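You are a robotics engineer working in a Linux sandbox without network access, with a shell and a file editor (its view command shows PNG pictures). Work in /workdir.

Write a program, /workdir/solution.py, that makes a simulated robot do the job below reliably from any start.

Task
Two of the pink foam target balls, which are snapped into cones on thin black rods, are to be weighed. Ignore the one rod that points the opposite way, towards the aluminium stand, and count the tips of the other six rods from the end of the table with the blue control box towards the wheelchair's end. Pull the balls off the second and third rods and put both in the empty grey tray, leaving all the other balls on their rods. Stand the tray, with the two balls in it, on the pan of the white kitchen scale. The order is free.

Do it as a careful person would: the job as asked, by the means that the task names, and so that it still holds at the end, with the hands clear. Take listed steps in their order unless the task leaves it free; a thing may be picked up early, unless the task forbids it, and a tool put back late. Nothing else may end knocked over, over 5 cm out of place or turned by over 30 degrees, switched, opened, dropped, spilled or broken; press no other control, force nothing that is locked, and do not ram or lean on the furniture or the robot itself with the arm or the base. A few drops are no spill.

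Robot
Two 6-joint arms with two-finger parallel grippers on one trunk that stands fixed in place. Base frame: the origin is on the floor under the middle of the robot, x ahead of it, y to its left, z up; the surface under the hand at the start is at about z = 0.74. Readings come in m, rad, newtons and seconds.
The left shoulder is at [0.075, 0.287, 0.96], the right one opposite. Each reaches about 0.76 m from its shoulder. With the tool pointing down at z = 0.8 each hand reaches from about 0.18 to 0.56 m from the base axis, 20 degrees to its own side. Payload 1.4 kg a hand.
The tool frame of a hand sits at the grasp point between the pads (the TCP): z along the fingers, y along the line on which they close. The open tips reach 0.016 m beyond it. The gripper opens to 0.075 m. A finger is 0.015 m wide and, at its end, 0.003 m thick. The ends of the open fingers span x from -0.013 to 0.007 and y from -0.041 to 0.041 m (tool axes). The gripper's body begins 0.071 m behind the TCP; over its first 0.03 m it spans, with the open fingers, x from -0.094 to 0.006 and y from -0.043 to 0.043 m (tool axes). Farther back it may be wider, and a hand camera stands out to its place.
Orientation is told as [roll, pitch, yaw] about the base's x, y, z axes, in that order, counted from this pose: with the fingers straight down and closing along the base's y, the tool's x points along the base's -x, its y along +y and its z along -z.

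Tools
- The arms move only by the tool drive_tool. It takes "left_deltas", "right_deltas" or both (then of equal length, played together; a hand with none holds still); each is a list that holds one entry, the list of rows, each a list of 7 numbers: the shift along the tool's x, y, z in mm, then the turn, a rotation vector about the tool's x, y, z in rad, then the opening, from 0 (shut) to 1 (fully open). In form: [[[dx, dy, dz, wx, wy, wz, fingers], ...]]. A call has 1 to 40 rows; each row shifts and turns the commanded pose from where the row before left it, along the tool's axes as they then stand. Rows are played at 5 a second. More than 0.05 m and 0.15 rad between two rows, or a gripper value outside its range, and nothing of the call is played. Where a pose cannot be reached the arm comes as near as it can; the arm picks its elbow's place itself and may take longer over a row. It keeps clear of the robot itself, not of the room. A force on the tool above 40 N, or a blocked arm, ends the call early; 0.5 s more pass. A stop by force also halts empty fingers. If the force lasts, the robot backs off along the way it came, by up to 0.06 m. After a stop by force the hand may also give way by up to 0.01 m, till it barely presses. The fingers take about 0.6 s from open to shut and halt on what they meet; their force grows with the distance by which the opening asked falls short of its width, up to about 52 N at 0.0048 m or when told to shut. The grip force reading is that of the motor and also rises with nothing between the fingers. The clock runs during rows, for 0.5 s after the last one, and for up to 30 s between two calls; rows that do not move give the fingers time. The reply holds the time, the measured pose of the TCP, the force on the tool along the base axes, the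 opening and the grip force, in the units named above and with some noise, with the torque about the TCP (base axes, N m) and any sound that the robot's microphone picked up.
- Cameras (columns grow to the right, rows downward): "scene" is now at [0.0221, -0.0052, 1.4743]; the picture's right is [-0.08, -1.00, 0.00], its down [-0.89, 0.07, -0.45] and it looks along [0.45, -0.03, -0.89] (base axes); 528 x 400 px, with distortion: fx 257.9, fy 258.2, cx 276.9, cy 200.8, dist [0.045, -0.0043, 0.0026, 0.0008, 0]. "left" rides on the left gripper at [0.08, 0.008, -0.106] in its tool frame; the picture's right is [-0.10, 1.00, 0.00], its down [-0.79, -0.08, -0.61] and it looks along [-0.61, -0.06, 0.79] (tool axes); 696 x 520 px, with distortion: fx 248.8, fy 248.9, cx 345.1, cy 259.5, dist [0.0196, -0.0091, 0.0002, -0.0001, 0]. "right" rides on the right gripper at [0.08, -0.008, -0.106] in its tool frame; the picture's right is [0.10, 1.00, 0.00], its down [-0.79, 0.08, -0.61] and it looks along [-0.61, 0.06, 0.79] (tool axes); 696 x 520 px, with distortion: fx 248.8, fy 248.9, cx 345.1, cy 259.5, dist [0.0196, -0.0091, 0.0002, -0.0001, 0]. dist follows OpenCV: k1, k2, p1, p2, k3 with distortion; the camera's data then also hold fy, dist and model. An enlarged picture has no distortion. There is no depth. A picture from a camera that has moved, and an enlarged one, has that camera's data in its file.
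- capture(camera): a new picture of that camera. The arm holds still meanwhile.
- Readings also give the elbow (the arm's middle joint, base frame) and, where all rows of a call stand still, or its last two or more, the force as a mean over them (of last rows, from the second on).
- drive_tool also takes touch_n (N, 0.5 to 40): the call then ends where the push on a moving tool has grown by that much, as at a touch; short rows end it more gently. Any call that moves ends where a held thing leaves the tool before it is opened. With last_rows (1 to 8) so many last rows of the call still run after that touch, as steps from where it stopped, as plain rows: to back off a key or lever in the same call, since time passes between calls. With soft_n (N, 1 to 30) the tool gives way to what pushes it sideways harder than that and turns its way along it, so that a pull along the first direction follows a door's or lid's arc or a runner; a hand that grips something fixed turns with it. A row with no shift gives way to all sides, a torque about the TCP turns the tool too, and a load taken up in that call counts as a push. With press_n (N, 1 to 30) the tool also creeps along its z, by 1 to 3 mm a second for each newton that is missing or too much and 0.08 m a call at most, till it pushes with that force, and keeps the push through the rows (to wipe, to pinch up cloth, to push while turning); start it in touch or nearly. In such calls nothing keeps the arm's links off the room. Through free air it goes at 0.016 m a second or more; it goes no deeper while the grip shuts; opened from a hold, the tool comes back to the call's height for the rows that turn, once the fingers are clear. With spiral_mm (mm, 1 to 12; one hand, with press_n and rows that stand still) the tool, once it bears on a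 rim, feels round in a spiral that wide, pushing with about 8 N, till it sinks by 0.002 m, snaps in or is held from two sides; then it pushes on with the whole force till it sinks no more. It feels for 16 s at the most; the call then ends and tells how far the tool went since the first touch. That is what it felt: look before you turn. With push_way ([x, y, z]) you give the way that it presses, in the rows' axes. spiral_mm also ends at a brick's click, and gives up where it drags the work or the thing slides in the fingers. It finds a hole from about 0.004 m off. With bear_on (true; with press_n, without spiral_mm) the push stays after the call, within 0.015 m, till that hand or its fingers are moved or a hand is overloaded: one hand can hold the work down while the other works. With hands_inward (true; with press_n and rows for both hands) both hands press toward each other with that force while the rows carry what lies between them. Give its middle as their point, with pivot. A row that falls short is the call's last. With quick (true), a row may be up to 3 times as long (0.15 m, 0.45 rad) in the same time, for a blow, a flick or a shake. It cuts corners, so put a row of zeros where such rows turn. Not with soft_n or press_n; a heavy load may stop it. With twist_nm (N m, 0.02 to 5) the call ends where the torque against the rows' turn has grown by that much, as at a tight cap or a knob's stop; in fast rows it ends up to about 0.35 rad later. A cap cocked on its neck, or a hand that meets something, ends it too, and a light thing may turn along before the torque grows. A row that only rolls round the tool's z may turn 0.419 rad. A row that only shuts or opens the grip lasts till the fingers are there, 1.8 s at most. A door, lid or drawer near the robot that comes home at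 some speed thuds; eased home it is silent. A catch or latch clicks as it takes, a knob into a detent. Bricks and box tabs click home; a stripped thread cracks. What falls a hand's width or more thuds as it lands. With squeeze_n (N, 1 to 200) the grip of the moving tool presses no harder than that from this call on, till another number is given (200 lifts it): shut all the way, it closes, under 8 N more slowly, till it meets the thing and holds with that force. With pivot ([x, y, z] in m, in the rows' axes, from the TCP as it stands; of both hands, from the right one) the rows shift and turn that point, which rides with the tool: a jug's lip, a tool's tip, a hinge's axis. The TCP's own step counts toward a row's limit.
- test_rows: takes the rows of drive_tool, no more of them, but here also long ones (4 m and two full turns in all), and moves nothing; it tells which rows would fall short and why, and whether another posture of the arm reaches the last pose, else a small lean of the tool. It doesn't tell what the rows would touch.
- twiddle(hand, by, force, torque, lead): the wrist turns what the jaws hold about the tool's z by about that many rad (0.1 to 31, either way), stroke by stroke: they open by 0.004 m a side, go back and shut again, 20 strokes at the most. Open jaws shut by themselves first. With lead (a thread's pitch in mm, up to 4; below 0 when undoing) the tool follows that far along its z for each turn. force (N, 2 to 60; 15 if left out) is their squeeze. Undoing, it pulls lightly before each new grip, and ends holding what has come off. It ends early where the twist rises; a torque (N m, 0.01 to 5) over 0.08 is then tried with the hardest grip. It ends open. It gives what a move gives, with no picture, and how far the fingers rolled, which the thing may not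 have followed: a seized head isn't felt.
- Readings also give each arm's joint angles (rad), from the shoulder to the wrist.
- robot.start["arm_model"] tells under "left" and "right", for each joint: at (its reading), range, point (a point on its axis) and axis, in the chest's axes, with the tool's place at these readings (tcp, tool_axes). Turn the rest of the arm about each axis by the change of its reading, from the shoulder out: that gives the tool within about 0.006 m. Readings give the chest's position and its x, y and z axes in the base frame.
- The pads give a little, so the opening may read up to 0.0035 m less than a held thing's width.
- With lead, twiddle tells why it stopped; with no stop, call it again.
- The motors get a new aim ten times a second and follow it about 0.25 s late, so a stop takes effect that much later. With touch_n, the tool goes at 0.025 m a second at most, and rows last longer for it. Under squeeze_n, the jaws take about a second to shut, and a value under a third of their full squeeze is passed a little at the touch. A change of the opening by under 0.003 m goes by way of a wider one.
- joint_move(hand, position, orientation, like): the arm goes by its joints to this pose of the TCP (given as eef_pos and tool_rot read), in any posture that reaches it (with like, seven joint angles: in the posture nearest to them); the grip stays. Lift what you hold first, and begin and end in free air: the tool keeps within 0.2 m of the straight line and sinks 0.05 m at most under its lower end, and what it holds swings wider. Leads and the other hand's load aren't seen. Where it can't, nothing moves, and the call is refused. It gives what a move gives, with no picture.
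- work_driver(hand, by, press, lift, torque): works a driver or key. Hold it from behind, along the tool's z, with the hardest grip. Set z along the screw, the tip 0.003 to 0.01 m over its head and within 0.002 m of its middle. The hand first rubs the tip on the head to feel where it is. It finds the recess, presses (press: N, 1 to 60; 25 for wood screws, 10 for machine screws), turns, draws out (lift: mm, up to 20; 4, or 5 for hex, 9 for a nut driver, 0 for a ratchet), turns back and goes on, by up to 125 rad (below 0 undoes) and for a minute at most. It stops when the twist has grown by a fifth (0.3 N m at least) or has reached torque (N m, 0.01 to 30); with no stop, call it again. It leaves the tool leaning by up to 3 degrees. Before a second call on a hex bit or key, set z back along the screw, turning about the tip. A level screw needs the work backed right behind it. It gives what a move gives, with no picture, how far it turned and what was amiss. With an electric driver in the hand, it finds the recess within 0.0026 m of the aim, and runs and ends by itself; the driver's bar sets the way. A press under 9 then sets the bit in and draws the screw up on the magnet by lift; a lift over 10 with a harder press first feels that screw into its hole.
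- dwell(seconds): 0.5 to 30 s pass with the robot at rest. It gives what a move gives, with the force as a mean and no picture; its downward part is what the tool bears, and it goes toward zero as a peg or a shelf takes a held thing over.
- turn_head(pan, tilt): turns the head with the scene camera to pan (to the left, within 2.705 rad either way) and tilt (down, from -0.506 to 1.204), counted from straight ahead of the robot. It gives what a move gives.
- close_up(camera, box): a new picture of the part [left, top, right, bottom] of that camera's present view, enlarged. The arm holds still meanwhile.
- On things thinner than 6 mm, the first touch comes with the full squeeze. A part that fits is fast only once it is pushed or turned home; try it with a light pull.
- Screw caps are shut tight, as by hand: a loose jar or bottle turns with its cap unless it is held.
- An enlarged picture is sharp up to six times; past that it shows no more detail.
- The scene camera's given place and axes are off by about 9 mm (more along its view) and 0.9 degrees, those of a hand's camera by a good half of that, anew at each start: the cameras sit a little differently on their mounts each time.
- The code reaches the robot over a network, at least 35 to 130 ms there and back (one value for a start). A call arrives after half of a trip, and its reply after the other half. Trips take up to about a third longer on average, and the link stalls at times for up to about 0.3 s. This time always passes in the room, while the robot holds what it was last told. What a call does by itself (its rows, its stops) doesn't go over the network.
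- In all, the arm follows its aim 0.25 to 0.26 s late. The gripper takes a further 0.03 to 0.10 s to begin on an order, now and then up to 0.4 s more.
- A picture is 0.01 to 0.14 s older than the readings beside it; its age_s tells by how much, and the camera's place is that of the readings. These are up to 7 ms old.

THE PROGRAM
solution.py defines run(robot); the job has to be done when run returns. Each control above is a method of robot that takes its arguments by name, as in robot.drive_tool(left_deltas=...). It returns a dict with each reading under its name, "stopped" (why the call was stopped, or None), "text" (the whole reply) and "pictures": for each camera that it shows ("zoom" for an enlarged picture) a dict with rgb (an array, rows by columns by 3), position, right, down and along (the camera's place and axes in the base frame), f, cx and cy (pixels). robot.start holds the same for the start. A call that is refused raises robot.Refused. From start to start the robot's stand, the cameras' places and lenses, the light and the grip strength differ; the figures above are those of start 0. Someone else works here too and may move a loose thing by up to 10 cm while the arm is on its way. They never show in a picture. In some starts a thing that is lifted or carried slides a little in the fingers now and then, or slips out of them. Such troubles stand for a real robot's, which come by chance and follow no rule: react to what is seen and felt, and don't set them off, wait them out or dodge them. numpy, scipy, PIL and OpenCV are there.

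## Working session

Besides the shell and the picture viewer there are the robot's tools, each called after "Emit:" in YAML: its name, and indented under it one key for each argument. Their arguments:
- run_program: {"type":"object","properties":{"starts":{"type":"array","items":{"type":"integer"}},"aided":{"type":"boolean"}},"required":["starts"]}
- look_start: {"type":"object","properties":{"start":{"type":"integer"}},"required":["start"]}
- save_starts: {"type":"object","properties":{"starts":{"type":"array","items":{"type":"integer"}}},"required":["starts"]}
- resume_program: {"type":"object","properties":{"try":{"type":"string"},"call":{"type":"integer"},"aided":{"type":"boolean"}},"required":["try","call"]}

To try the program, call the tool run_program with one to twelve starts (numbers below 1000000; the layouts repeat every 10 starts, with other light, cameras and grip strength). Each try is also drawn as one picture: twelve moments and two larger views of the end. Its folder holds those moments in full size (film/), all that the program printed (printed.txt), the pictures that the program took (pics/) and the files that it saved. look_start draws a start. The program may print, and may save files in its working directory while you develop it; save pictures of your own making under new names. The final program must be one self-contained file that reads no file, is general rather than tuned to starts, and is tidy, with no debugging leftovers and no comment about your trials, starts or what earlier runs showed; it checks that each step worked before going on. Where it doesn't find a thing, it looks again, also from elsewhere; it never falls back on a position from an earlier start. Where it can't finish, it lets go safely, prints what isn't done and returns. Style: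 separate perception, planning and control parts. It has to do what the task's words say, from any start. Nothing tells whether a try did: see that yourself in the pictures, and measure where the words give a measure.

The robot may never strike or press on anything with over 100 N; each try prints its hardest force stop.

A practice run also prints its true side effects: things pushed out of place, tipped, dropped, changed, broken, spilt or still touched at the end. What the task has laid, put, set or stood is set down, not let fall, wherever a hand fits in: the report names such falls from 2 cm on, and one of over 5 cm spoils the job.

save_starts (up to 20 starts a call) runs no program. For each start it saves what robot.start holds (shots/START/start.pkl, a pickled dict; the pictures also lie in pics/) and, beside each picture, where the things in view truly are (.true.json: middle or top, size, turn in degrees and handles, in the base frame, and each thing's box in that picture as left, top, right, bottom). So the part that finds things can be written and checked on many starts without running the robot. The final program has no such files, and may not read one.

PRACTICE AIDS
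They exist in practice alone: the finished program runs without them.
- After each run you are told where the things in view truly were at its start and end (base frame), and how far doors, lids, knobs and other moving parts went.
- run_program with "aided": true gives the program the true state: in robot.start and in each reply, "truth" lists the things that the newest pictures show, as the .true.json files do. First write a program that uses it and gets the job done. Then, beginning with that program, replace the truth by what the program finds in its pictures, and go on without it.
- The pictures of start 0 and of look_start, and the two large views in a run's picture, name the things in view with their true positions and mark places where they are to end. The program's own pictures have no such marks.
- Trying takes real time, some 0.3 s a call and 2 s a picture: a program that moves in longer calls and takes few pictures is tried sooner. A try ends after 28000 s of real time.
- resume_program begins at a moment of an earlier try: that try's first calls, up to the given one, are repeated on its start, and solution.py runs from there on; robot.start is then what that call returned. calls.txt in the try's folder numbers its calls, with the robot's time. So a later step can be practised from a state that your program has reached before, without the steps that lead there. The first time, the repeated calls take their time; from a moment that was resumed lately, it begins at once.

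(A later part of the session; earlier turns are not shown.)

```bash
cd /workdir; ls; ls src dev runs; cat src/1_head.py
```

```text
dev
pics
runs
shots
solution.py
src
start0
view
dev:
an1.py
an2.py
lib0.py
mont.py
per1.py
t1.py
t2.py
t3.py

runs:
002_start1
003_start0
004_start1
004_start11
004_start2
004_start3
005_start1

src:
1_head.py
2_perception.py
"""Pull the balls off the second and third rods, put them in the tray, stand the tray on the scale.

The job runs in rounds. Each round surveys the table with the head camera, picks the next open
step and carries it out under the guidance of a hand camera. A step that goes wrong is given up
safely, and the next survey shows what is left to do.

Parts: geometry, perception (pictures to poses), planning (poses to grips), control (the arms
and the head) and the job itself. Lengths are in m, angles in rad.
"""
from dataclasses import dataclass
from itertools import product

import cv2
import numpy as np
from scipy.ndimage import gaussian_filter1d, map_coordinates
from scipy.optimize import least_squares
from scipy.spatial.transform import Rotation

# The things. A tray's frame lies under its middle with y along its long side; the scale's
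# frame lies in the middle of its top with x pointing away from the display.
TABLE_Z = 0.74
BALL_RADIUS = 0.0305
BALL_Z = TABLE_Z + 0.032
ROD_COUNT = 6
WANTED_RODS = (2, 3)
TRAY_HALF = np.array([0.080, 0.110])
TRAY_HEIGHT = 0.035
TRAY_FLOOR = 0.005
TRAY_OUTER_FACE = ((0.0, TRAY_HEIGHT), (0.003, 0.0))        # (inset, height) of rim and foot
TRAY_INNER_FACE = ((0.0035, TRAY_HEIGHT), (0.006, TRAY_FLOOR))
TRAY_CORNER = 0.019
SCALE_HALF = np.array([0.110, 0.085])
SCALE_Z = TABLE_Z + 0.018
SCALE_CORNER = 0.018
SCALE_PAN = np.array([0.020, 0.0, 0.0])
SCALE_DISPLAY = (np.array([-0.086, 0.0]), np.array([0.012, 0.030]))
SCALE_BUTTON = (np.array([-0.086, -0.055]), 0.009)

# The robot. Points on a hand are given in its tool frame.
FULL_OPENING = 0.075
PAD_MIDDLE = np.array([-0.003, 0.0, 0.0])
FINGERTIPS = np.array([[0.007, -0.039, 0.016], [0.007, 0.039, 0.016]])
WRIST = np.array([-0.044, 0.0, -0.166])
STAND_SHADOW_X = 0.195      # nearer than this, the robot's stand hides the table from the head
WORK_AREA = (np.array([0.38, 0.0]), np.array([0.26, 0.44]))     # middle and half size


class Setback(Exception):
    """A step went wrong; a fresh look may show how to go on."""


class Unfinished(Exception):
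    """The job cannot be finished."""


# ======================================================================================
# Geometry
# ======================================================================================

UP = np.array([0.0, 0.0, 1.0])
FINGERS_DOWN = np.diag([-1.0, 1.0, -1.0])


def norm(v):
    return np.linalg.norm(v, axis=-1)


def unit(v):
    return np.asarray(v) / norm(v)[..., None]


def wrap(angle, period=2 * np.pi):
    return (angle + period / 2) % period - period / 2


def turn(rotation_vector):
    return Rotation.from_rotvec(rotation_vector).as_matrix()


def turn_between(axes, other):
    """The rotation vector, in the base frame, that takes axes to other."""
    return Rotation.from_matrix(other @ axes.T).as_rotvec()


def level_direction(heading):
    return np.array([np.cos(heading), np.sin(heading), 0.0])


def tool_axes(heading=0.0, lean=0.0):
    """Fingers down, their tips leant by lean towards heading, closing across that heading."""
    return Rotation.from_euler("yz", [-lean, heading]).as_matrix() @ FINGERS_DOWN


@dataclass(frozen=True)
class Pose:
    position: np.ndarray
    axes: np.ndarray

    @staticmethod
    def level(x, y, z, yaw):
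        return Pose(np.array([x, y, z]), turn(UP * yaw))

    def __matmul__(self, other):
        return Pose(self.to_base(other.position), self.axes @ other.axes)

    def inverse(self):
        return Pose(-self.position @ self.axes, self.axes.T)

    def to_base(self, points):
        return self.position + np.asarray(points) @ self.axes.T

    def to_local(self, points):
        return (np.asarray(points) - self.position) @ self.axes

    def shifted(self, shift):
        return Pose(self.position + shift, self.axes)

    def at_height(self, z):
        return Pose(np.append(self.position[:2], z), self.axes)

    def is_near(self, other, distance, angle):
        return (norm(self.position - other.position) < distance
                and norm(turn_between(self.axes, other.axes)) < angle)

    @property
    def yaw(self):
        return np.arctan2(self.axes[1, 0], self.axes[0, 0])

    @property
    def tilt(self):
        return np.arccos(min(1.0, self.axes[2, 2]))


def box_distance(points, half, corner=0.0):
    """Signed distance of points from the outline of a rounded rectangle, below zero inside."""
    beyond = np.abs(points[..., :2]) - (half - corner)
    return norm(np.maximum(beyond, 0.0)) + np.minimum(beyond.max(axis=-1), 0.0) - corner


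def box_outline(half, corner, spacing=0.005):
    """Points round a rounded rectangle in the plane z = 0, and their outward normals."""
    core = np.append(half - corner, 0.0)
    arc = np.linspace(0, np.pi / 2, int(corner * np.pi / 2 / spacing) + 2)[1:-1]
    corners = core * np.array([[1, -1, 0], [1, 1, 0], [-1, 1, 0], [-1, -1, 0]])
    points, normals = [], []
    for side in range(4):
        start, end = corners[side], corners[(side + 1) % 4]
        for share in np.linspace(0, 1, int(norm(end - start) / spacing) + 1):
            points.append(start + share * (end - start))
            normals.append(level_direction(side * np.pi / 2))
        for angle in arc:
            points.append(end)
            normals.append(level_direction(side * np.pi / 2 + angle))
    return np.array(points) + corner * np.array(normals), np.array(normals)


TRAY_OUTLINE, TRAY_NORMALS = box_outline(TRAY_HALF, TRAY_CORNER)
SCALE_OUTLINE = box_outline(SCALE_HALF, SCALE_CORNER)[0]
```

```bash
cd /workdir; cat src/2_perception.py
```

```text
# ======================================================================================
# Perception
# ======================================================================================

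class View:
    """A picture with its camera model and the pose of that camera."""

    def __init__(self, picture):
        self.rgb = np.asarray(picture["rgb"], np.float32)
        self.size = np.array(self.rgb.shape[1::-1])
        self.focal = float(picture["f"])
        self.matrix = np.array([[self.focal, 0, picture["cx"]],
                                [0, picture.get("fy", self.focal), picture["cy"]], [0, 0, 1]])
        self.distortion = np.array(picture.get("dist", np.zeros(5)), float)
        axes = np.column_stack([picture["right"], picture["down"], picture["along"]])
        self.camera = Pose(np.array(picture["position"], float),
                           Rotation.from_matrix(axes).as_matrix())

        smooth = cv2.GaussianBlur(self.rgb, (0, 0), 0.8)
        red, green, blue = cv2.split(smooth)
        self.brightness = smooth.mean(axis=2)
        self.log_brightness = np.log(self.brightness + 10)
        self.pinkness = (red + blue) / 2 - green
        self.pink = ((self.pinkness > np.maximum(14, 0.1 * (red + blue)))
                     & (blue > green + 0.05 * red) & (red > 0.85 * blue))

    def rays(self, pixels):
        """Unit directions of pixels, in the camera's frame."""
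        flat = cv2.undistortPoints(np.asarray(pixels, float).reshape(-1, 1, 2),
                                   self.matrix, self.distortion)[:, 0]
        return unit(np.column_stack([flat, np.ones(len(flat))]))

    def ray_pixels(self, rays):
        """Pixels of directions in the camera's frame; far outside the picture if behind it."""
        depth = np.maximum(rays[..., 2], 1e-6)
        x, y = np.clip(rays[..., 0] / depth, -9, 9), np.clip(rays[..., 1] / depth, -9, 9)
        k1, k2, p1, p2, k3 = self.distortion
        r2 = np.minimum(x * x + y * y, 4.0)
        gain = 1 + r2 * (k1 + r2 * (k2 + r2 * k3))
        bent = np.stack([x * gain + 2 * p1 * x * y + p2 * (r2 + 2 * x * x),
                         y * gain + 2 * p2 * x * y + p1 * (r2 + 2 * y * y)], axis=-1)
        return bent * np.diag(self.matrix)[:2] + self.matrix[:2, 2]

    def pixels(self, points):
        return self.ray_pixels(self.camera.to_local(points))

    def covers(self, pixels, margin=0.0):
        return np.all((pixels >= margin) & (pixels <= self.size - 1 - margin), axis=-1)

    def on_plane(self, ray, z):
        """Where a direction in the camera's frame meets the level plane at height z."""
        way = self.camera.axes @ ray
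        return self.camera.position + way * (z - self.camera.position[2]) / min(way[2], -1e-3)


def sample(image, pixels):
    return map_coordinates(np.asarray(image, np.float32), [pixels[..., 1], pixels[..., 0]],
                           order=1, mode="nearest")


def plane_grid(half, step):
    """A grid of points in the plane z = 0 about the origin: rows along x, columns along y."""
    xs, ys = (np.arange(-round(h / step), round(h / step) + 1) * step for h in half)
    return np.stack(np.meshgrid(xs, ys, [0.0], indexing="ij"), axis=-1)[:, :, 0]


def turned_copies(images, frame, step, yaws):
    """For each yaw: that turned frame, and the top views images (on a grid in frame) in it."""
    rows, columns = images[0].shape
    side = int(np.hypot(rows, columns)) | 1
    for yaw in yaws:
        cos, sin = np.cos(yaw), np.sin(yaw)
        linear = np.array([[cos, sin], [-sin, cos]])
        shift = (np.array([columns, rows]) - 1) / 2 - linear @ np.full(2, side // 2)
        mapping = np.column_stack([linear, shift])
        turned = frame @ Pose.level(0, 0, 0, yaw)
        corner = Pose(turned.to_base([-(side // 2) * step] * 2 + [0.0]), turned.axes)
        yield corner, [cv2.warpAffine(image.astype(np.float32), mapping, (side, side),
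                                      flags=cv2.INTER_LINEAR | cv2.WARP_INVERSE_MAP)
                       for image in images]


def best_place(score, corner, step):
    """The highest value of a score on the grid that starts at corner, and its pose."""
    row, column = np.unravel_index(np.argmax(score), score.shape)
    return score[row, column], corner @ Pose.level(row * step, column * step, 0, 0)


# ---- Balls

@dataclass(frozen=True)
class Disc:
    """A ball as a camera sees it: the direction of its centre and its angular radius."""
    ray: np.ndarray
    radius: float

    @staticmethod
    def through(rays):
        middle = rays.mean(axis=0)
        axis = np.linalg.svd(rays - middle, full_matrices=False)[2][2]
        return Disc(axis * np.sign(axis @ middle), np.arccos(min(1.0, abs(axis @ middle))))

    def outside_by(self, rays):
        return np.arccos(np.clip(rays @ self.ray, -1, 1)) - self.radius

    def ring(self, offsets, count):
        """Directions all round the outline, for each angular offset from it."""
        first = unit(np.cross(self.ray, [0.0, 1.0, 0.0]))
        around = np.linspace(0, 2 * np.pi, count, endpoint=False)[:, None, None]
        outward = np.cos(around) * first + np.sin(around) * np.cross(self.ray, first)
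        angles = (self.radius + offsets)[..., None]
        return np.cos(angles) * self.ray + np.sin(angles) * outward

    @property
    def centre(self):
        """The ball's centre in the camera's frame, by its apparent size."""
        return self.ray * BALL_RADIUS / np.sin(self.radius)


def rough_disc(view, rays, rng):
    """The pink disc whose outline passes through most of the directions rays, or None."""
    best, most = None, 7
    for _ in range(60):
        gap = rng.integers(max(2, len(rays) // 12), len(rays) // 3 + 1)
        disc = Disc.through(rays[(rng.integers(len(rays)) + gap * np.arange(3)) % len(rays)])
        on_outline = np.abs(disc.outside_by(rays)) < max(0.8 / view.focal, 0.015 * disc.radius)
        if on_outline.sum() > most and 3 / view.focal < disc.radius < 0.5:
            inner = view.ray_pixels(disc.ring(-disc.radius * np.array([0.2, 0.5]), 16))
            if sample(view.pink, inner).mean() > 0.5:
                best, most = on_outline, on_outline.sum()
    return None if best is None else Disc.through(rays[best])


def sharpened_disc(view, disc):
    """The disc fitted to the pink edge within a fraction of a pixel, or None if it isn't round."""
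    count = 120
    for _ in range(2):
        offsets = np.linspace(-1, 1, 33) * max(3 / view.focal, 0.08 * disc.radius)
        pixels = view.ray_pixels(disc.ring(offsets, count))
        profile = sample(view.pinkness, pixels)
        inside, outside = profile[:, :6].mean(axis=1), profile[:, -4:].mean(axis=1)
        clear = (inside - outside > 12) & (outside < 0.4 * inside) & view.covers(pixels).all(axis=1)
        if clear.sum() < 0.3 * count:
            return None
        excess = profile - (inside + outside)[:, None] / 2
        last = np.minimum(len(offsets) - 1 - np.argmax(excess[:, ::-1] > 0, axis=1), len(offsets) - 2)
        before, after = excess[np.arange(count), last], excess[np.arange(count), last + 1]
        edge = offsets[last] + (offsets[1] - offsets[0]) * before / np.maximum(before - after, 1e-6)
        rays = disc.ring(np.where(clear, edge, 0.0)[:, None], count)[clear, 0]
        kept = np.ones(len(rays), bool)
        for _ in range(4):
            disc = Disc.through(rays[kept])
            miss = np.abs(disc.outside_by(rays))
            kept = miss < max(0.25 / view.focal, 3.5 * np.median(miss[kept]))
    on_outline = miss < max(0.6 / view.focal, 0.015 * disc.radius)
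    return disc if on_outline.sum() >= 0.35 * count else None


def find_discs(view):
    """All balls in a picture, also those that touch or are partly hidden."""
    rng = np.random.default_rng(0)
    discs = []
    for contour in cv2.findContours(view.pink.astype(np.uint8), cv2.RETR_EXTERNAL,
                                    cv2.CHAIN_APPROX_NONE)[0]:
        if cv2.contourArea(contour) < 40:
            continue
        rays = view.rays(contour[:, 0])[view.covers(contour[:, 0], 2)]
        for _ in range(3):
            rough = rough_disc(view, rays, rng) if len(rays) >= 15 else None
            if rough is None:
                break
            rays = rays[rough.outside_by(rays) > max(1.5 / view.focal, 0.08 * rough.radius)]
            disc = sharpened_disc(view, rough)
            if disc and all(seen.outside_by(disc.ray) > -0.6 * seen.radius for seen in discs):
                discs.append(disc)
    return discs


def discs_at_table(view):
    """The discs in a head picture whose size fits a ball at about the table's height."""
    return [disc for disc in find_discs(view)
            if 0.8 < norm(view.on_plane(disc.ray, BALL_Z) - view.camera.position)
            / norm(disc.centre) < 1.25]


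def balls_near_hand(view):
    """Centres of the balls in a hand's picture."""
    return [view.camera.to_base(disc.centre) for disc in find_discs(view)]


def nearest(points, place, within):
    best = min(points, key=lambda point: norm(point - place), default=None)
    return best if best is not None and norm(best - place) < within else None


# ---- Rods and the control box

def find_rod_heading(view, ball):
    """The heading from a ball along its rod: a thin line that leads to a white servo bracket."""
    headings = np.radians(np.arange(-65, 65, 0.4))
    ways = np.stack([np.cos(headings), np.sin(headings), 0 * headings], axis=-1)[:, None, None]
    sides = np.cross(UP, ways)

    def strips(along, across):
        pixels = view.pixels(ball + along[:, None, None] * ways + across[:, None] * sides)
        return sample(view.log_brightness, pixels)

    rod = strips(np.arange(0.085, 0.185, 0.001), np.linspace(-0.006, 0.006, 13))
    profile = rod.mean(axis=1)
    line = np.abs(profile - gaussian_filter1d(profile, 2.0, axis=1))[:, 4:9].mean(axis=1)
    beyond = strips(np.arange(0.15, 0.42, 0.003), np.array([-0.012, 0.012]))
    bracket = np.percentile(beyond, 97, axis=1).min(axis=1) > np.median(rod) + 0.5
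    score = gaussian_filter1d(line, 1.5) * bracket
    best = np.argmax(score)
    return headings[best] if score[best] > 1.8 * np.median(line) else None


def find_control_box(view):
    """Where the largest blue thing on the table is, or None."""
    colours = cv2.GaussianBlur(view.rgb, (0, 0), 1.0)
    grey = np.median(colours.reshape(-1, 3), axis=0)
    red, green, blue = cv2.split(colours * (grey.mean() / grey).astype(np.float32))
    mask = (blue > 1.3 * red + 5) & (green > 1.1 * red)
    count, _, stats, middles = cv2.connectedComponentsWithStats(mask.astype(np.uint8))
    for label in sorted(range(1, count), key=lambda i: -stats[i, cv2.CC_STAT_AREA]):
        place = view.on_plane(view.rays(middles[label])[0], TABLE_Z + 0.02)
        pixel_size = norm(place - view.camera.position) / view.focal
        if norm(place[:2]) < 1.6 and stats[label, cv2.CC_STAT_AREA] * pixel_size ** 2 > 0.0015:
            return place
    return None


# ---- Tray

def tray_guesses(view, area, rim_z, count=3):
    """Level poses at which straight edges, seen from above at the rim's height, box in a tray."""
    step = 0.003
    frame = Pose.level(*area[0], rim_z, 0)
    pixels = view.pixels(frame.to_base(plane_grid(area[1], step)))
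    usable = view.covers(pixels) & (sample(view.pink, pixels) == 0)
    if not usable.any():
        return []
    top = sample(view.log_brightness, pixels)
    white = usable & (top > np.median(top[usable]) + 0.8)
    usable = cv2.erode(usable.astype(np.uint8), np.ones((5, 5), np.uint8))
    half_x, half_y = np.round(TRAY_HALF / step).astype(int)
    long_side, short_side = 2 * half_y - 11, 2 * half_x - 11

    guesses = []
    yaws = np.radians(np.arange(-90, 90, 4))
    for corner, (image, valid, filled) in turned_copies([top, usable, white], frame, step, yaws):
        score = -0.7 * cv2.blur(filled, (long_side, short_side))
        for axis, half, window in ((0, half_x, (long_side, 3)), (1, half_y, (3, short_side))):
            edges = np.minimum(np.abs(np.gradient(image, axis=axis)) / 0.15, 1.0) * (valid > 0.99)
            wall = cv2.blur(edges, window)
            score += (np.roll(wall, half, axis) + np.roll(wall, -half, axis)) / 4
        guesses.append(best_place(score, corner, step))

    distinct = []
    for _, pose in sorted(guesses, key=lambda guess: -guess[0]):
        if not any(pose.is_near(other, 0.015, 0.15) for other in distinct):
            distinct.append(pose)
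    return [pose.shifted(-UP * TRAY_HEIGHT) for pose in distinct[:count]]


def tray_edges(view, tray):
    """Points where the light walls end in the picture, and the way to their dark sides."""
    camera = tray.to_local(view.camera.position)
    points, dark_ways = [], []
    for side, (rim, foot) in ((1, TRAY_OUTER_FACE), (-1, TRAY_INNER_FACE)):
        rim, foot = (TRAY_OUTLINE - inset * TRAY_NORMALS + z * UP for inset, z in (rim, foot))
        face_normals = side * np.cross(np.cross(UP, TRAY_NORMALS), rim - foot)
        face_seen = np.sum(face_normals * (camera - rim), axis=1) > 0
        points.append(np.where(face_seen[:, None], foot, rim))
        dark_ways.append(side * TRAY_NORMALS)
    return np.vstack(points), np.vstack(dark_ways)


def match_tray_edges(view, tray, reach):
    """Pair model edge points with light-to-dark steps within reach (m) of them in the picture."""
    points, dark_ways = tray_edges(view, tray)
    pixels = view.pixels(tray.to_base(points))
    along, dark = (view.pixels(tray.to_base(points + 0.001 * way)) - pixels
                   for way in (np.cross(UP, dark_ways), dark_ways))
    normals = along[:, ::-1] * [1, -1] / np.maximum(norm(along), 1e-9)[:, None]
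    normals *= np.sign(np.sum(normals * dark, axis=1))[:, None]
    metres_per_pixel = norm(tray.to_base(points) - view.camera.position) / view.focal

    spread = np.linspace(-1, 1, 41)
    offsets = spread * np.maximum(reach / metres_per_pixel, 2.5)[:, None]
    light_side, dark_side = (pixels[:, None] + (offsets + gap)[..., None] * normals[:, None]
                             for gap in (-1.5, 1.5))
    fall = sample(view.log_brightness, light_side) - sample(view.log_brightness, dark_side)
    fall *= view.covers(light_side) & view.covers(dark_side)
    fall *= sample(cv2.dilate(view.pink.astype(np.uint8), np.ones((5, 5))), light_side) == 0
    rows = np.arange(len(points))
    best = np.argmax(fall * (1 - 0.3 * spread ** 2), axis=1)
    found = (fall[rows, best] > 0.12) & (np.abs(spread[best]) < 1)
    steps = pixels + offsets[rows, best][:, None] * normals
    return points[found], steps[found], (normals * metres_per_pixel[:, None])[found]


def fit_tray(view, guess, height_doubt, tilt_doubt):
    """Fit the tray's edges from a guess. Gives the pose and the share of edges that agree."""
    def moved(change):
        return Pose(guess.position + change[:3], turn(change[3:]) @ guess.axes)

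    doubt = np.array([0.05, 0.05, height_doubt, tilt_doubt, tilt_doubt, 0.5])
    change = np.zeros(6)
    for reach in (0.012, 0.008, 0.005, 0.003, 0.003):
        points, steps, normals = match_tray_edges(view, moved(change), reach)
        if len(points) < 25:
            return guess, 0.0

        def misses(change):
            return np.sum((view.pixels(moved(change).to_base(points)) - steps) * normals, axis=1)

        change = least_squares(lambda x: np.append(misses(x) / (0.25 * reach), x / doubt), change,
                               loss="cauchy", x_scale=[1, 1, 1, 10, 10, 10], max_nfev=15).x
    return moved(change), np.sum(np.abs(misses(change)) < 0.0012) / (2 * len(TRAY_OUTLINE))


def find_tray(view, expected=None, from_hand=False):
    """The tray's pose, near the expected one or anywhere in the work area; None if not seen."""
    if expected is None:
        guesses = tray_guesses(view, WORK_AREA, TABLE_Z + TRAY_HEIGHT)
    else:
        area = (expected.position[:2], (0.24, 0.24))
        guesses = [expected] + tray_guesses(view, area, expected.position[2] + TRAY_HEIGHT)
    height_doubt, tilt_doubt = (0.01, 0.03) if from_hand else (0.003, 0.01)
    fits = [fit_tray(view, guess, height_doubt, tilt_doubt) for guess in guesses]
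    tray, agreement = max(fits, key=lambda fit: fit[1], default=(None, 0.0))
    if agreement < 0.3 or tray.tilt > 0.5:
        return None
    if np.cos(tray.yaw - (expected.yaw if expected else 0.0)) < 0:
        tray = tray @ Pose.level(0, 0, 0, np.pi)
    return tray


# ---- Scale

def scale_pattern(points):
    """How white the scale is at points in its frame: 1 on its top, 0 beside it."""
    def inside(distance):
        return np.clip(0.5 - distance / 0.004, 0.0, 1.0)

    flat = points[..., :2]
    return (inside(box_distance(flat, SCALE_HALF, SCALE_CORNER))
            - 0.3 * inside(box_distance(flat - SCALE_DISPLAY[0], SCALE_DISPLAY[1]))
            - 0.7 * inside(norm(flat - SCALE_BUTTON[0]) - SCALE_BUTTON[1]))


def hidden_by(view, shapes):
    """A mask of the pixels covered by shapes, each a set of points that spans a convex body."""
    mask = cv2.dilate(view.pink.astype(np.uint8), np.ones((5, 5)))
    for points in shapes:
        hull = cv2.convexHull(np.round(view.pixels(points)).astype(np.int32))
        cv2.fillConvexPoly(mask, hull, 1)
    return mask


def find_scale(view, in_front, expected=None):
    """The scale's pose, or None. in_front are the shapes that may hide a part of it."""
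    step = 0.003
    frame = Pose.level(*WORK_AREA[0], SCALE_Z, 0)
    grid = frame.to_base(plane_grid(WORK_AREA[1], step))
    pixels = view.pixels(grid)
    seen = (view.covers(pixels) & (sample(hidden_by(view, in_front), pixels) == 0)
            & (grid[..., 0] > STAND_SHADOW_X))
    top = sample(view.brightness, pixels) * seen
    table = np.median(top[seen]) if seen.any() else 255.0
    white = cv2.erode(top, np.ones((3, 3))).max()
    if white < 2 * table:
        return None
    whiteness = np.clip(((top - table) / (white - table) - 0.15) / 0.7, 0.0, 1.0) * seen

    pattern = scale_pattern(plane_grid(SCALE_HALF + step, step)).astype(np.float32)
    guesses = []
    yaws = np.radians(np.arange(-180, 180, 4))
    for corner, (image, valid) in turned_copies([whiteness, seen], frame, step, yaws):
        score = 2 * cv2.filter2D(image, -1, pattern) - cv2.filter2D(valid, -1, pattern ** 2)
        guesses.append(best_place(score, corner, step))
    guesses = [pose for _, pose in sorted(guesses, key=lambda guess: -guess[0])[:3]]

    def fit(guess):
        near = seen & (box_distance(guess.to_local(grid), SCALE_HALF) < 0.03)
        points, values = guess.to_local(grid[near]), whiteness[near]

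        def misses(change):
            shape = scale_pattern(Pose.level(*change[:2], 0, change[2]).to_local(points))
            return np.append(shape - values, change / [0.01, 0.01, 0.1])

        change = least_squares(misses, np.zeros(3), x_scale=[1, 1, 10], max_nfev=15).x
        pose = guess @ Pose.level(*change[:2], 0, change[2])
        shape = scale_pattern(pose.to_local(grid[near]))
        return pose, np.sum(2 * shape * values - shape ** 2), np.sum(shape ** 2)

    scale, score, possible = max(map(fit, guesses), key=lambda result: result[1])
    if expected is not None:
        kept = fit(expected)
        if kept[1] > 0.9 * score:
            scale, score, possible = kept
    return scale if possible * step ** 2 > 0.001 and score > 0.6 * possible else None


# ---- Calibration of a hand's camera

def find_fingertip(view, disc):
    """The direction of the fingertip that shows dark in front of a ball, or None."""
    pixels = np.stack(np.meshgrid(*map(np.arange, view.size)), axis=-1)
    depth_in_disc = -disc.outside_by(view.rays(pixels)).reshape(view.pink.shape) / disc.radius
    inside = depth_in_disc > 0.07
    dark = inside & (view.pinkness < 0.45 * np.median(view.pinkness[inside & view.pink]))
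    count, labels, stats, _ = cv2.connectedComponentsWithStats(dark.astype(np.uint8))
    if count < 2:
        return None
    finger = pixels[labels == 1 + np.argmax(stats[1:, cv2.CC_STAT_AREA])]
    top = finger[:, 1].min()
    column = finger[finger[:, 1] <= top + 0.007 * view.focal, 0].mean()
    if len(finger) < 0.02 * inside.sum() or top < 3 or depth_in_disc[top, int(column)] < 0.15:
        return None
    return view.rays([column, top - 0.5])[0]


def crossing_point(points, directions):
    """The point nearest to the lines through points, and by how much it misses them."""
    across = np.eye(3) - directions[:, :, None] * directions[:, None, :]
    crossing = np.linalg.solve(across.sum(axis=0), np.einsum("nij,nj->i", across, points))
    return crossing, norm(np.einsum("nij,nj->ni", across, points - crossing)).max()


def fit_tool_error(sightings, landmarks):
    """The shift (base axes) and twist (tool axes) that take a read tool pose to the true one.

    sightings hold, for each ball seen, the read tool pose and the camera's and the ball's
    places in the tool frame; landmarks are the places of the balls as the head saw them.
    """
    def misses(error, tool, eye, ball, landmark):
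        true = Pose(tool.position + error[:3], tool.axes @ turn(error[3:]))
        miss, sight = true.to_local(landmark) - ball, ball - eye
        along = unit(sight) * (miss @ unit(sight))
        return (miss - 0.8 * along) / (0.001 + 0.008 * norm(sight))

    error = np.zeros(6)
    for gate in (30.0, 10.0, 5.0):
        pairs = []
        for sighting in sightings:
            landmark = min(landmarks, key=lambda mark: norm(misses(error, *sighting, mark)))
            if norm(misses(error, *sighting, landmark)) < gate:
                pairs.append((*sighting, landmark))
        if len({tuple(pair[3]) for pair in pairs}) < 2:
            return None
        error = least_squares(
            lambda x: np.concatenate([misses(x, *pair) for pair in pairs]
                                     + [x[:3] / 0.015, x[3:] / 0.06]),
            error, loss="soft_l1", x_scale=[1, 1, 1, 5, 5, 5]).x
    return error[:3], turn(error[3:])
```

```bash
cd /workdir; cat solution.py; cat dev/t1.py dev/t2.py dev/mont.py
```

```text
import numpy as np, cv2, pickle, time
from scipy.spatial.transform import Rotation as Rot
R0=np.diag([-1.,1,-1])
def Rof(rpy): return Rot.from_euler('xyz',rpy).as_matrix()@R0
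def rpyof(R): return Rot.from_matrix(R@R0).as_euler('xyz')
np.set_printoptions(precision=4,suppress=True,linewidth=160)
class B:
    def __init__(s,robot):
        s.r=robot; s.last=robot.start; s.log=[('start',{},robot.start)]
        s.grip={h:min(1,s.last[h+'_width']/0.075) for h in('left','right')}
        s.cmd={h:s.pose(h) for h in('left','right')}
    def call(s,name,**k):
        o=getattr(s.r,name)(**k)
        s.log.append((name,k,o))
        if 'left_eef_pos' in o: s.last=o
        return o
    def pose(s,h): return np.array(s.last[h+'_eef_pos']),Rof(s.last[h+'_tool_rot'])
    def rows(s,p0,Ra,p1,Rb,g,step=0.02,turn=0.08):
        rv=Rot.from_matrix(Ra.T@Rb).as_rotvec()
        n=max(1,int(np.ceil(max(np.linalg.norm(p1-p0)/step,np.linalg.norm(rv)/turn))))
        R=Ra; out=[]
        for i in range(n):
            out.append([*(R.T@(p1-p0)/n*1000),*(rv/n),g]); R=R@Rot.from_rotvec(rv/n).as_matrix()
        return [[float(x) for x in r] for r in out]
    def go(s,h,p,rpy=None,g=None,step=0.02,turn=0.08,frm='cmd',**k):
        if g is not None: s.grip[h]=g
        p0,Ra=s.cmd[h] if frm=='cmd' else s.pose(h)
        Rb=Ra if rpy is None else Rof(rpy)
        rows=s.rows(p0,Ra,np.array(p,float),Rb,s.grip[h],step,turn)
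        for i in range(0,len(rows),40):
            o=s.call('drive_tool',**{h+'_deltas':[rows[i:i+40]]},**k)
            if o['stopped']: break
        s.cmd[h]=(np.array(p,float),Rb)
        s.show(h,o,p)
        return o
    def show(s,h,o,p=None):
        q=np.array(o[h+'_eef_pos'])
        say(f"t={o['time']} {h} pos",q,'err',None if p is None else (q-p)*1000,'rot',o[h+'_tool_rot'],'F',o[h+'_ft_force'],'w',o[h+'_width'],o[h+'_grip_force'],'stop',o['stopped'],list(o.get('pictures',{})))
    def save(s): pickle.dump(s.log,open('log.pkl','wb'))
def truth(o,name): return [t for t in o['truth'] if t['name']==name] if isinstance(o['truth'],list) else [t for t in o['truth']['things'] if t['name']==name]
def proj(p,X):
    d=np.asarray(X)-p['position']; c=np.array([d@p['right'],d@p['down'],d@p['along']])
    return np.array([p['cx']+p['f']*c[0]/c[2],p['cy']+p['f']*c[1]/c[2]])
def box(u,z,W=696,H=520):
    w,h=W/z,H/z
    l=int(np.clip(u[0]-w/2,0,W-w)); t=int(np.clip(u[1]-h/2,0,H-h))
    return [l,t,int(l+w),int(t+h)]
def say(*a):
    with open('say.txt','a') as f: print(*a,file=f)
import numpy as np, cv2
from scipy.ndimage import map_coordinates
from scipy.optimize import least_squares
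from scipy.spatial.transform import Rotation
def unit(v):
    v=np.asarray(v,float); return v/np.linalg.norm(v,axis=-1,keepdims=True)
class View:
    def __init__(s,p):
        s.rgb=np.asarray(p['rgb']); s.origin=np.array(p['position'],float)
        u,_,vt=np.linalg.svd(np.column_stack([p['right'],p['down'],p['along']])); s.axes=u@vt
        s.K=np.array([[p['f'],0,p['cx']],[0,p.get('fy',p['f']),p['cy']],[0,0,1.]])
        s.dist=np.array(p.get('dist',np.zeros(5)),float)
    def rays(s,px):
        xy=cv2.undistortPoints(np.asarray(px,float).reshape(-1,1,2),s.K,s.dist).reshape(-1,2)
        return unit(np.c_[xy,np.ones(len(xy))])@s.axes.T
    def pixels(s,X):
        c=(np.asarray(X,float).reshape(-1,3)-s.origin)@s.axes
        z=np.maximum(c[:,2],1e-3); x,y=c[:,0]/z,c[:,1]/z
        r2=np.minimum(x*x+y*y,4); k1,k2,p1,p2,k3=s.dist
        g=1+r2*(k1+r2*(k2+r2*k3))
        xd=x*g+2*p1*x*y+p2*(r2+2*x*x); yd=y*g+p1*(r2+2*y*y)+2*p2*x*y
        return np.c_[s.K[0,0]*xd+s.K[0,2],s.K[1,1]*yd+s.K[1,2]]
def pinkness(rgb):
    r,g,b=cv2.split(cv2.GaussianBlur(rgb.astype(np.float32),(0,0),0.8))
    ch=(r+b)/2-g
    return ch,(ch>14)&(ch>0.2*(r+b)/2)&(b>g+0.05*r)&(r>0.9*b)
def fit_cone(rays):
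    c=rays.mean(0); n=np.linalg.svd(rays-c,full_matrices=False)[2][2]
    if n@c<0:n=-n
    return n,np.arccos(np.clip(n@c,-1,1))
def find_balls(v,min_px=30):
    ch,m=pinkness(v.rgb); out=[]; f=v.K[0,0]
    cs,_=cv2.findContours(m.astype(np.uint8),cv2.RETR_EXTERNAL,cv2.CHAIN_APPROX_NONE)
    rng=np.random.default_rng(0)
    for c in cs:
        if cv2.contourArea(c)<min_px: continue
        px=c[:,0].astype(float); H,W=m.shape
        px=px[(px[:,0]>1)&(px[:,1]>1)&(px[:,0]<W-2)&(px[:,1]<H-2)]
        if len(px)<12: continue
        r=v.rays(px); best=None
        for i in range(120):
            n,a=fit_cone(r[rng.choice(len(r),3,replace=False)])
            e=(np.arccos(np.clip(r@n,-1,1))-a)*f
            tol=max(0.8,0.012*a*f)
            sc=(abs(e)<tol).sum()-2*(e>2*tol).sum()
            if a*f<2*np.ptp(px,axis=0).max() and (best is None or sc>best[0]): best=(sc,abs(e)<tol)
        if best is None or best[1].sum()<8: continue
        n,a=fit_cone(r[best[1]])
        # refine
        for it in range(2):
            e1=unit(np.cross(n,v.axes[:,1])); e2=np.cross(n,e1)
            th=np.linspace(0,2*np.pi,120,endpoint=False); rad=np.outer(np.cos(th),e1)+np.outer(np.sin(th),e2)
            w=max(4,0.08*a*f)/f; off=np.linspace(-w,w,33)
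            d=np.cos(a+off)[None,:,None]*n+np.sin(a+off)[None,:,None]*rad[:,None]
            P=v.pixels(v.origin+d.reshape(-1,3))
            prof=map_coordinates(ch,[P[:,1],P[:,0]],order=1,cval=np.nan).reshape(len(th),-1)
            lo=prof[:,-4:].mean(1); hi=prof[:,:6].mean(1); ok=(hi-lo>12)&(lo<0.4*hi)
            if ok.sum()<15: break
            t=np.clip((prof[ok]-lo[ok,None])/(hi-lo)[ok,None],0,1.0)
            e=np.array([off[0]+(off[1]-off[0])*(lambda k:k+(ti[k]-.5)/(ti[k]-ti[k+1]))(np.nonzero(ti[:-1]>=.5)[0][-1]) if ti[-1]<.5 else np.nan for ti in t])
            g=np.isfinite(e); e=e[g]
            rr=np.cos(a+e)[:,None]*n+np.sin(a+e)[:,None]*rad[ok][g]
            keep=np.ones(len(rr),bool)
            for j in range(4):
                n,a=fit_cone(rr[keep]); res=(np.arccos(np.clip(rr@n,-1,1))-a)*f
                keep=abs(res)<max(0.25,2.5*np.median(abs(res[keep]))*1.48)
        else:
            out.append(dict(n=n,a=a,arc=keep.sum()/120,rms=res[keep].std(),px=v.pixels(v.origin+n)[0],area=cv2.contourArea(c)))
    return out
def find_tip(v,ball):
    ch,m=pinkness(v.rgb); H,W=m.shape
    yy,xx=np.mgrid[:H,:W]
    ins=(v.rays(np.c_[xx.ravel(),yy.ravel()])@ball['n']>np.cos(ball['a']*0.93)).reshape(H,W)
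    dark=(ins&(ch<0.45*np.median(ch[ins&m]))).astype(np.uint8)
    n,lab,st,_=cv2.connectedComponentsWithStats(dark)
    if n<2: return None
    k=1+np.argmax(st[1:,4]); y,x=np.nonzero(lab==k)
    d=v.K[0,0]*0.001/0.15
    top=y<=y.min()+d
    return np.array([x[top].mean(),y.min()-0.5])
def settle(b,h,p,tol=0.0012,n=5):
    for i in range(n):
        e=p-b.pose(h)[0]
        if np.linalg.norm(e)<tol: break
        b.go(h,b.cmd[h][0]+e)
def tr(b,h):
    o=b.call('capture',camera=h)
    say('   truth',[(t['name'],t.get('centre'),t.get('yaw'),t.get('tilt'),t.get('now')) for t in o['truth'] if t['name'] in('foam ball','ball tray','second target rod','fifth target rod') and (t['name']!='foam ball' or t['centre'][1]>-0.25 and t['centre'][0]<0.65)] if isinstance(o['truth'],list) else o['truth'])
    return o
def run(robot):
    b=B(robot)
    tray=np.array(truth(robot.start,'ball tray')[0]['centre'])
    off=tray-[0.3,-0.13,0.757]
    b.go('left',[0.25,0.42,1.0],[0,0,0],step=0.035)
    b.go('right',[0.25,-0.42,1.0],[0,0,0],step=0.035)
    b.call('turn_head',pan=0,tilt=0.95)
    for h,ball,yaw,park,rad,drop,dyaw in (('left',off+[0.526,0.049,0.772],0.058,[0.25,0.42,1.0],0.03,[0.0,0.02],-0.6),('right',off+[0.558,-0.142,0.773],0.25,[0.25,-0.42,1.0],0.031,[0,-0.055],0.25)):
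        rpy=[0,-0.55,yaw]; R=Rof(rpy); sg=1 if h=='left' else -1
        cam=np.array([0.08,0.008*sg,-0.106])
        b.go(h,ball-R@[-0.03,0,0.15],rpy,step=0.035)
        A=np.zeros((3,3));bb=np.zeros(3)
        for s in(-1,1):
            tip=np.array([0.007,s*0.039,0.016]); d=(tip-cam)/np.linalg.norm(tip-cam)
            b.go(h,ball-R@(tip+d*0.075),rpy)
            o=b.call('capture',camera=h); p=o['pictures'][h]
            t,Rm=b.pose(h)
            o=b.call('close_up',camera=h,box=box(proj(p,t+Rm@tip),4))
            v=View(o['pictures']['zoom']); bs=max(find_balls(v),key=lambda b:b['area']); r=Rm.T@v.rays(find_tip(v,bs))[0]
            P=np.eye(3)-np.outer(r,r); A+=P; bb+=P@tip
        cam=np.linalg.solve(A,bb); say('cam',cam)
        def see(guess):
            o=tr(b,h); v=View(o['pictures'][h]); t,Rm=b.pose(h)
            c=[t+Rm@cam+q['n']*rad/np.sin(q['a']) for q in find_balls(v)]
            c=min(c,key=lambda x:np.linalg.norm(x-guess)); say('  ball',c,'in tool',Rm.T@(c-t)*1000); return c
        c=ball
        for dz in(0.06,0.03,0.0):
            p=c-R@[-0.003,0,dz]; b.go(h,p+(b.cmd[h][0]-b.pose(h)[0])*(dz<0.05),rpy,step=0.01); settle(b,h,p); c=see(c)
        p=c-R@[-0.003,0,0]; settle(b,h,p); c=see(c)
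        b.grip[h]=0
        o=b.call('drive_tool',**{h+'_deltas':[[[0,0,0,0,0,0,0]]*3]},squeeze_n=25); b.show(h,o); see(c)
        b.call('capture',camera='scene')
        u=-np.array([np.cos(yaw),np.sin(yaw),0])
        for i in range(10):
            o=b.go(h,b.cmd[h][0]+u*0.006,step=0.003); say([l for l in o['text'].split('\n') if 'sound' in l or 'stop' in l or 'click' in l],set(o)-set(robot.start))
            if i%3==2: see(c)
        see(c)
        p=b.cmd[h][0].copy(); p[2]=0.822
        b.go(h,p); see(p)
        q=np.array([tray[0]+drop[0],tray[1]+drop[1],0.822])
        b.go(h,q,[0,-0.2,dyaw]); settle(b,h,q,0.003); see(q); b.call('capture',camera='scene')
        for z in(0.79,0.78,0.775,0.77,0.765,0.76):
            q[2]=z; b.go(h,q,step=0.005); see(q)
        b.go(h,q,g=1); see(q)
        q[2]=0.86; b.go(h,q); tr(b,h)
        b.go(h,park,[0,0,0],step=0.035)
    b.call('capture',camera='scene')
    h='left'
    q=tray+[0,0.11,0.07]; b.go(h,q,[0,0,0],step=0.035); settle(b,h,q); tr(b,h)
    q[2]=0.765; b.go(h,q,g=0.4,step=0.01); settle(b,h,q,0.002); tr(b,h)
    b.grip[h]=0
    o=b.call('drive_tool',**{h+'_deltas':[[[0,0,0,0,0,0,0]]*3]},squeeze_n=200); b.show(h,o); tr(b,h)
    for dz in(0.015,0.015,0.02):
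        b.go(h,b.cmd[h][0]+[0,0,dz],step=0.005); tr(b,h)
    b.call('capture',camera='scene')
    b.go(h,b.cmd[h][0]+[0,0.3,0],step=0.01); tr(b,h); b.call('capture',camera='scene')
    for dz in(0.015,0.007,0.007,0.007,0.007):
        b.go(h,b.cmd[h][0]-[0,0,dz],step=0.005); tr(b,h)
    b.go(h,b.cmd[h][0],g=0.4); tr(b,h)
    b.go(h,b.cmd[h][0]+[0,0,0.1]); tr(b,h)
    b.go(h,[0.25,0.42,1.0]); tr(b,'scene')
    b.save()
import sys,pickle,time,glob
exec(open('src/1_head.py').read()+open('src/2_perception.py').read())
np.set_printoptions(precision=1,suppress=True,linewidth=170)
OFF={0:[0,0,0],1:[.05,0,0],2:[0,.05,0],3:[0,0,0]}
def ps(p,ref): return None if p is None else f"{(p.position-ref)*1000} yaw {np.degrees(p.yaw):.1f} tilt {np.degrees(p.tilt):.1f}"
for f,s in [('004',1),('004',2),('004',3),('004',11),('003',0)]:
    log=pickle.load(open(f'runs/{f}_start{s}/log.pkl','rb')); o=np.array(OFF[s%10])
    base=[View(o_['pictures']['scene']) for n,k,o_ in log if n=='capture' and k['camera']=='scene'][0]
    z=[View(o_['pictures']['zoom']) for n,k,o_ in log if n=='close_up' and k['camera']=='scene']
    t=time.time(); ds=discs_at_table(base); t1=time.time()-t
    print(s,len(ds),'t %.2f'%t1,'box',find_control_box(base))
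    balls=sorted([z[0].on_plane(d.ray,BALL_Z) for d in discs_at_table(z[0])],key=lambda b:-b[1])
    t=time.time()
    print('  ',[((b-o)[:2]*1000,round(float(np.degrees(find_rod_heading(z[0],b) or 9)),1)) for b in balls if b[0]<0.65 and b[1]>-0.2],'%.2f'%(time.time()-t))
    for v in (base,z[1]):
        t=time.time(); tr=find_tray(v); t1=time.time()-t; t=time.time(); sc=find_scale(v,[]); t2=time.time()-t
        print('   tray',ps(tr,o+[.3,-.13,.74]),'%.2f'%fit_tray(v,tr,.003,.01)[1],'| scale',ps(sc,o+[.28,.17,.758]),'t %.2f %.2f'%(t1,t2))
import sys,pickle,time,glob
exec(open('src/1_head.py').read()+open('src/2_perception.py').read())
np.set_printoptions(precision=1,suppress=True,linewidth=170)
def overlay(v,tr,sc=1.0,crop=None):
    im=(255*(v.rgb/255)**0.6).astype(np.uint8)[...,::-1]
    im=cv2.resize(im,None,fx=sc,fy=sc,interpolation=cv2.INTER_CUBIC)
    if tr is not None:
        pts,_=tray_edges(v,tr); P=(v.pixels(tr.to_base(pts))+.5)*sc-.5
        for i,p in enumerate(P): cv2.circle(im,tuple(np.round(p*16).astype(int)),16,(0,0,255) if i<len(P)//2 else (0,255,0),-1,cv2.LINE_AA,4)
        if crop:
            c=np.clip(P.mean(0)-np.array(crop)/2,0,np.array(im.shape[1::-1])-crop).astype(int); im=im[c[1]:c[1]+crop[1],c[0]:c[0]+crop[0]]
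    return im
if __name__=='__main__':
    OFF={0:[0,0,0],1:[.05,0,0],2:[0,.05,0],3:[0,0,0]}
    ims=[]
    for s in (1,3):
        log=pickle.load(open(f'runs/004_start{s}/log.pkl','rb')); o=np.array(OFF[s%10])
        z=[View(o_['pictures']['zoom']) for n,k,o_ in log if n=='close_up' and k['camera']=='scene'][1]
        tr=find_tray(z); tr=fit_tray(z,Pose.level(*tr.position[:2],.74,tr.yaw),1e-4,1e-4)[0]
        ims.append(overlay(z,tr,4,(780,560)))
        v=[View(o_['pictures']['right']) for n,k,o_ in log if n=='capture' and k['camera']=='right'][-1]
        tr=find_tray(v,Pose.level(*(o+[.3,-.13,.74]),0),True); print(tr and (tr.position*1000,np.degrees(tr.tilt),fit_tray(v,tr,.01,.03)[1]))
        ims.append(overlay(v,tr,2,(780,560)))
    cv2.imwrite('view/a.png',np.vstack([np.hstack(ims[:2]),np.hstack(ims[2:])]))
import sys,cv2,numpy as np
# usage: mont.py out cols scale gamma files...
out,cols,sc,g=sys.argv[1],int(sys.argv[2]),float(sys.argv[3]),float(sys.argv[4])
ims=[]
for f in sys.argv[5:]:
    im=cv2.imread(f); im=(255*(im/255.)**g).astype(np.uint8)
    im=cv2.resize(im,None,fx=sc,fy=sc,interpolation=cv2.INTER_CUBIC if sc>1 else cv2.INTER_AREA)
    cv2.putText(im,'/'.join(f.split('/')[-3:]).replace('pics/','')[:-4],(3,14),0,0.45,(0,255,255),1)
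    ims.append(im)
H=max(i.shape[0] for i in ims);W=max(i.shape[1] for i in ims)
rows=(len(ims)+cols-1)//cols
M=np.zeros((rows*H,cols*W,3),np.uint8)
for k,im in enumerate(ims): M[k//cols*H:k//cols*H+im.shape[0],k%cols*W:k%cols*W+im.shape[1]]=im
cv2.imwrite(out,M)
```

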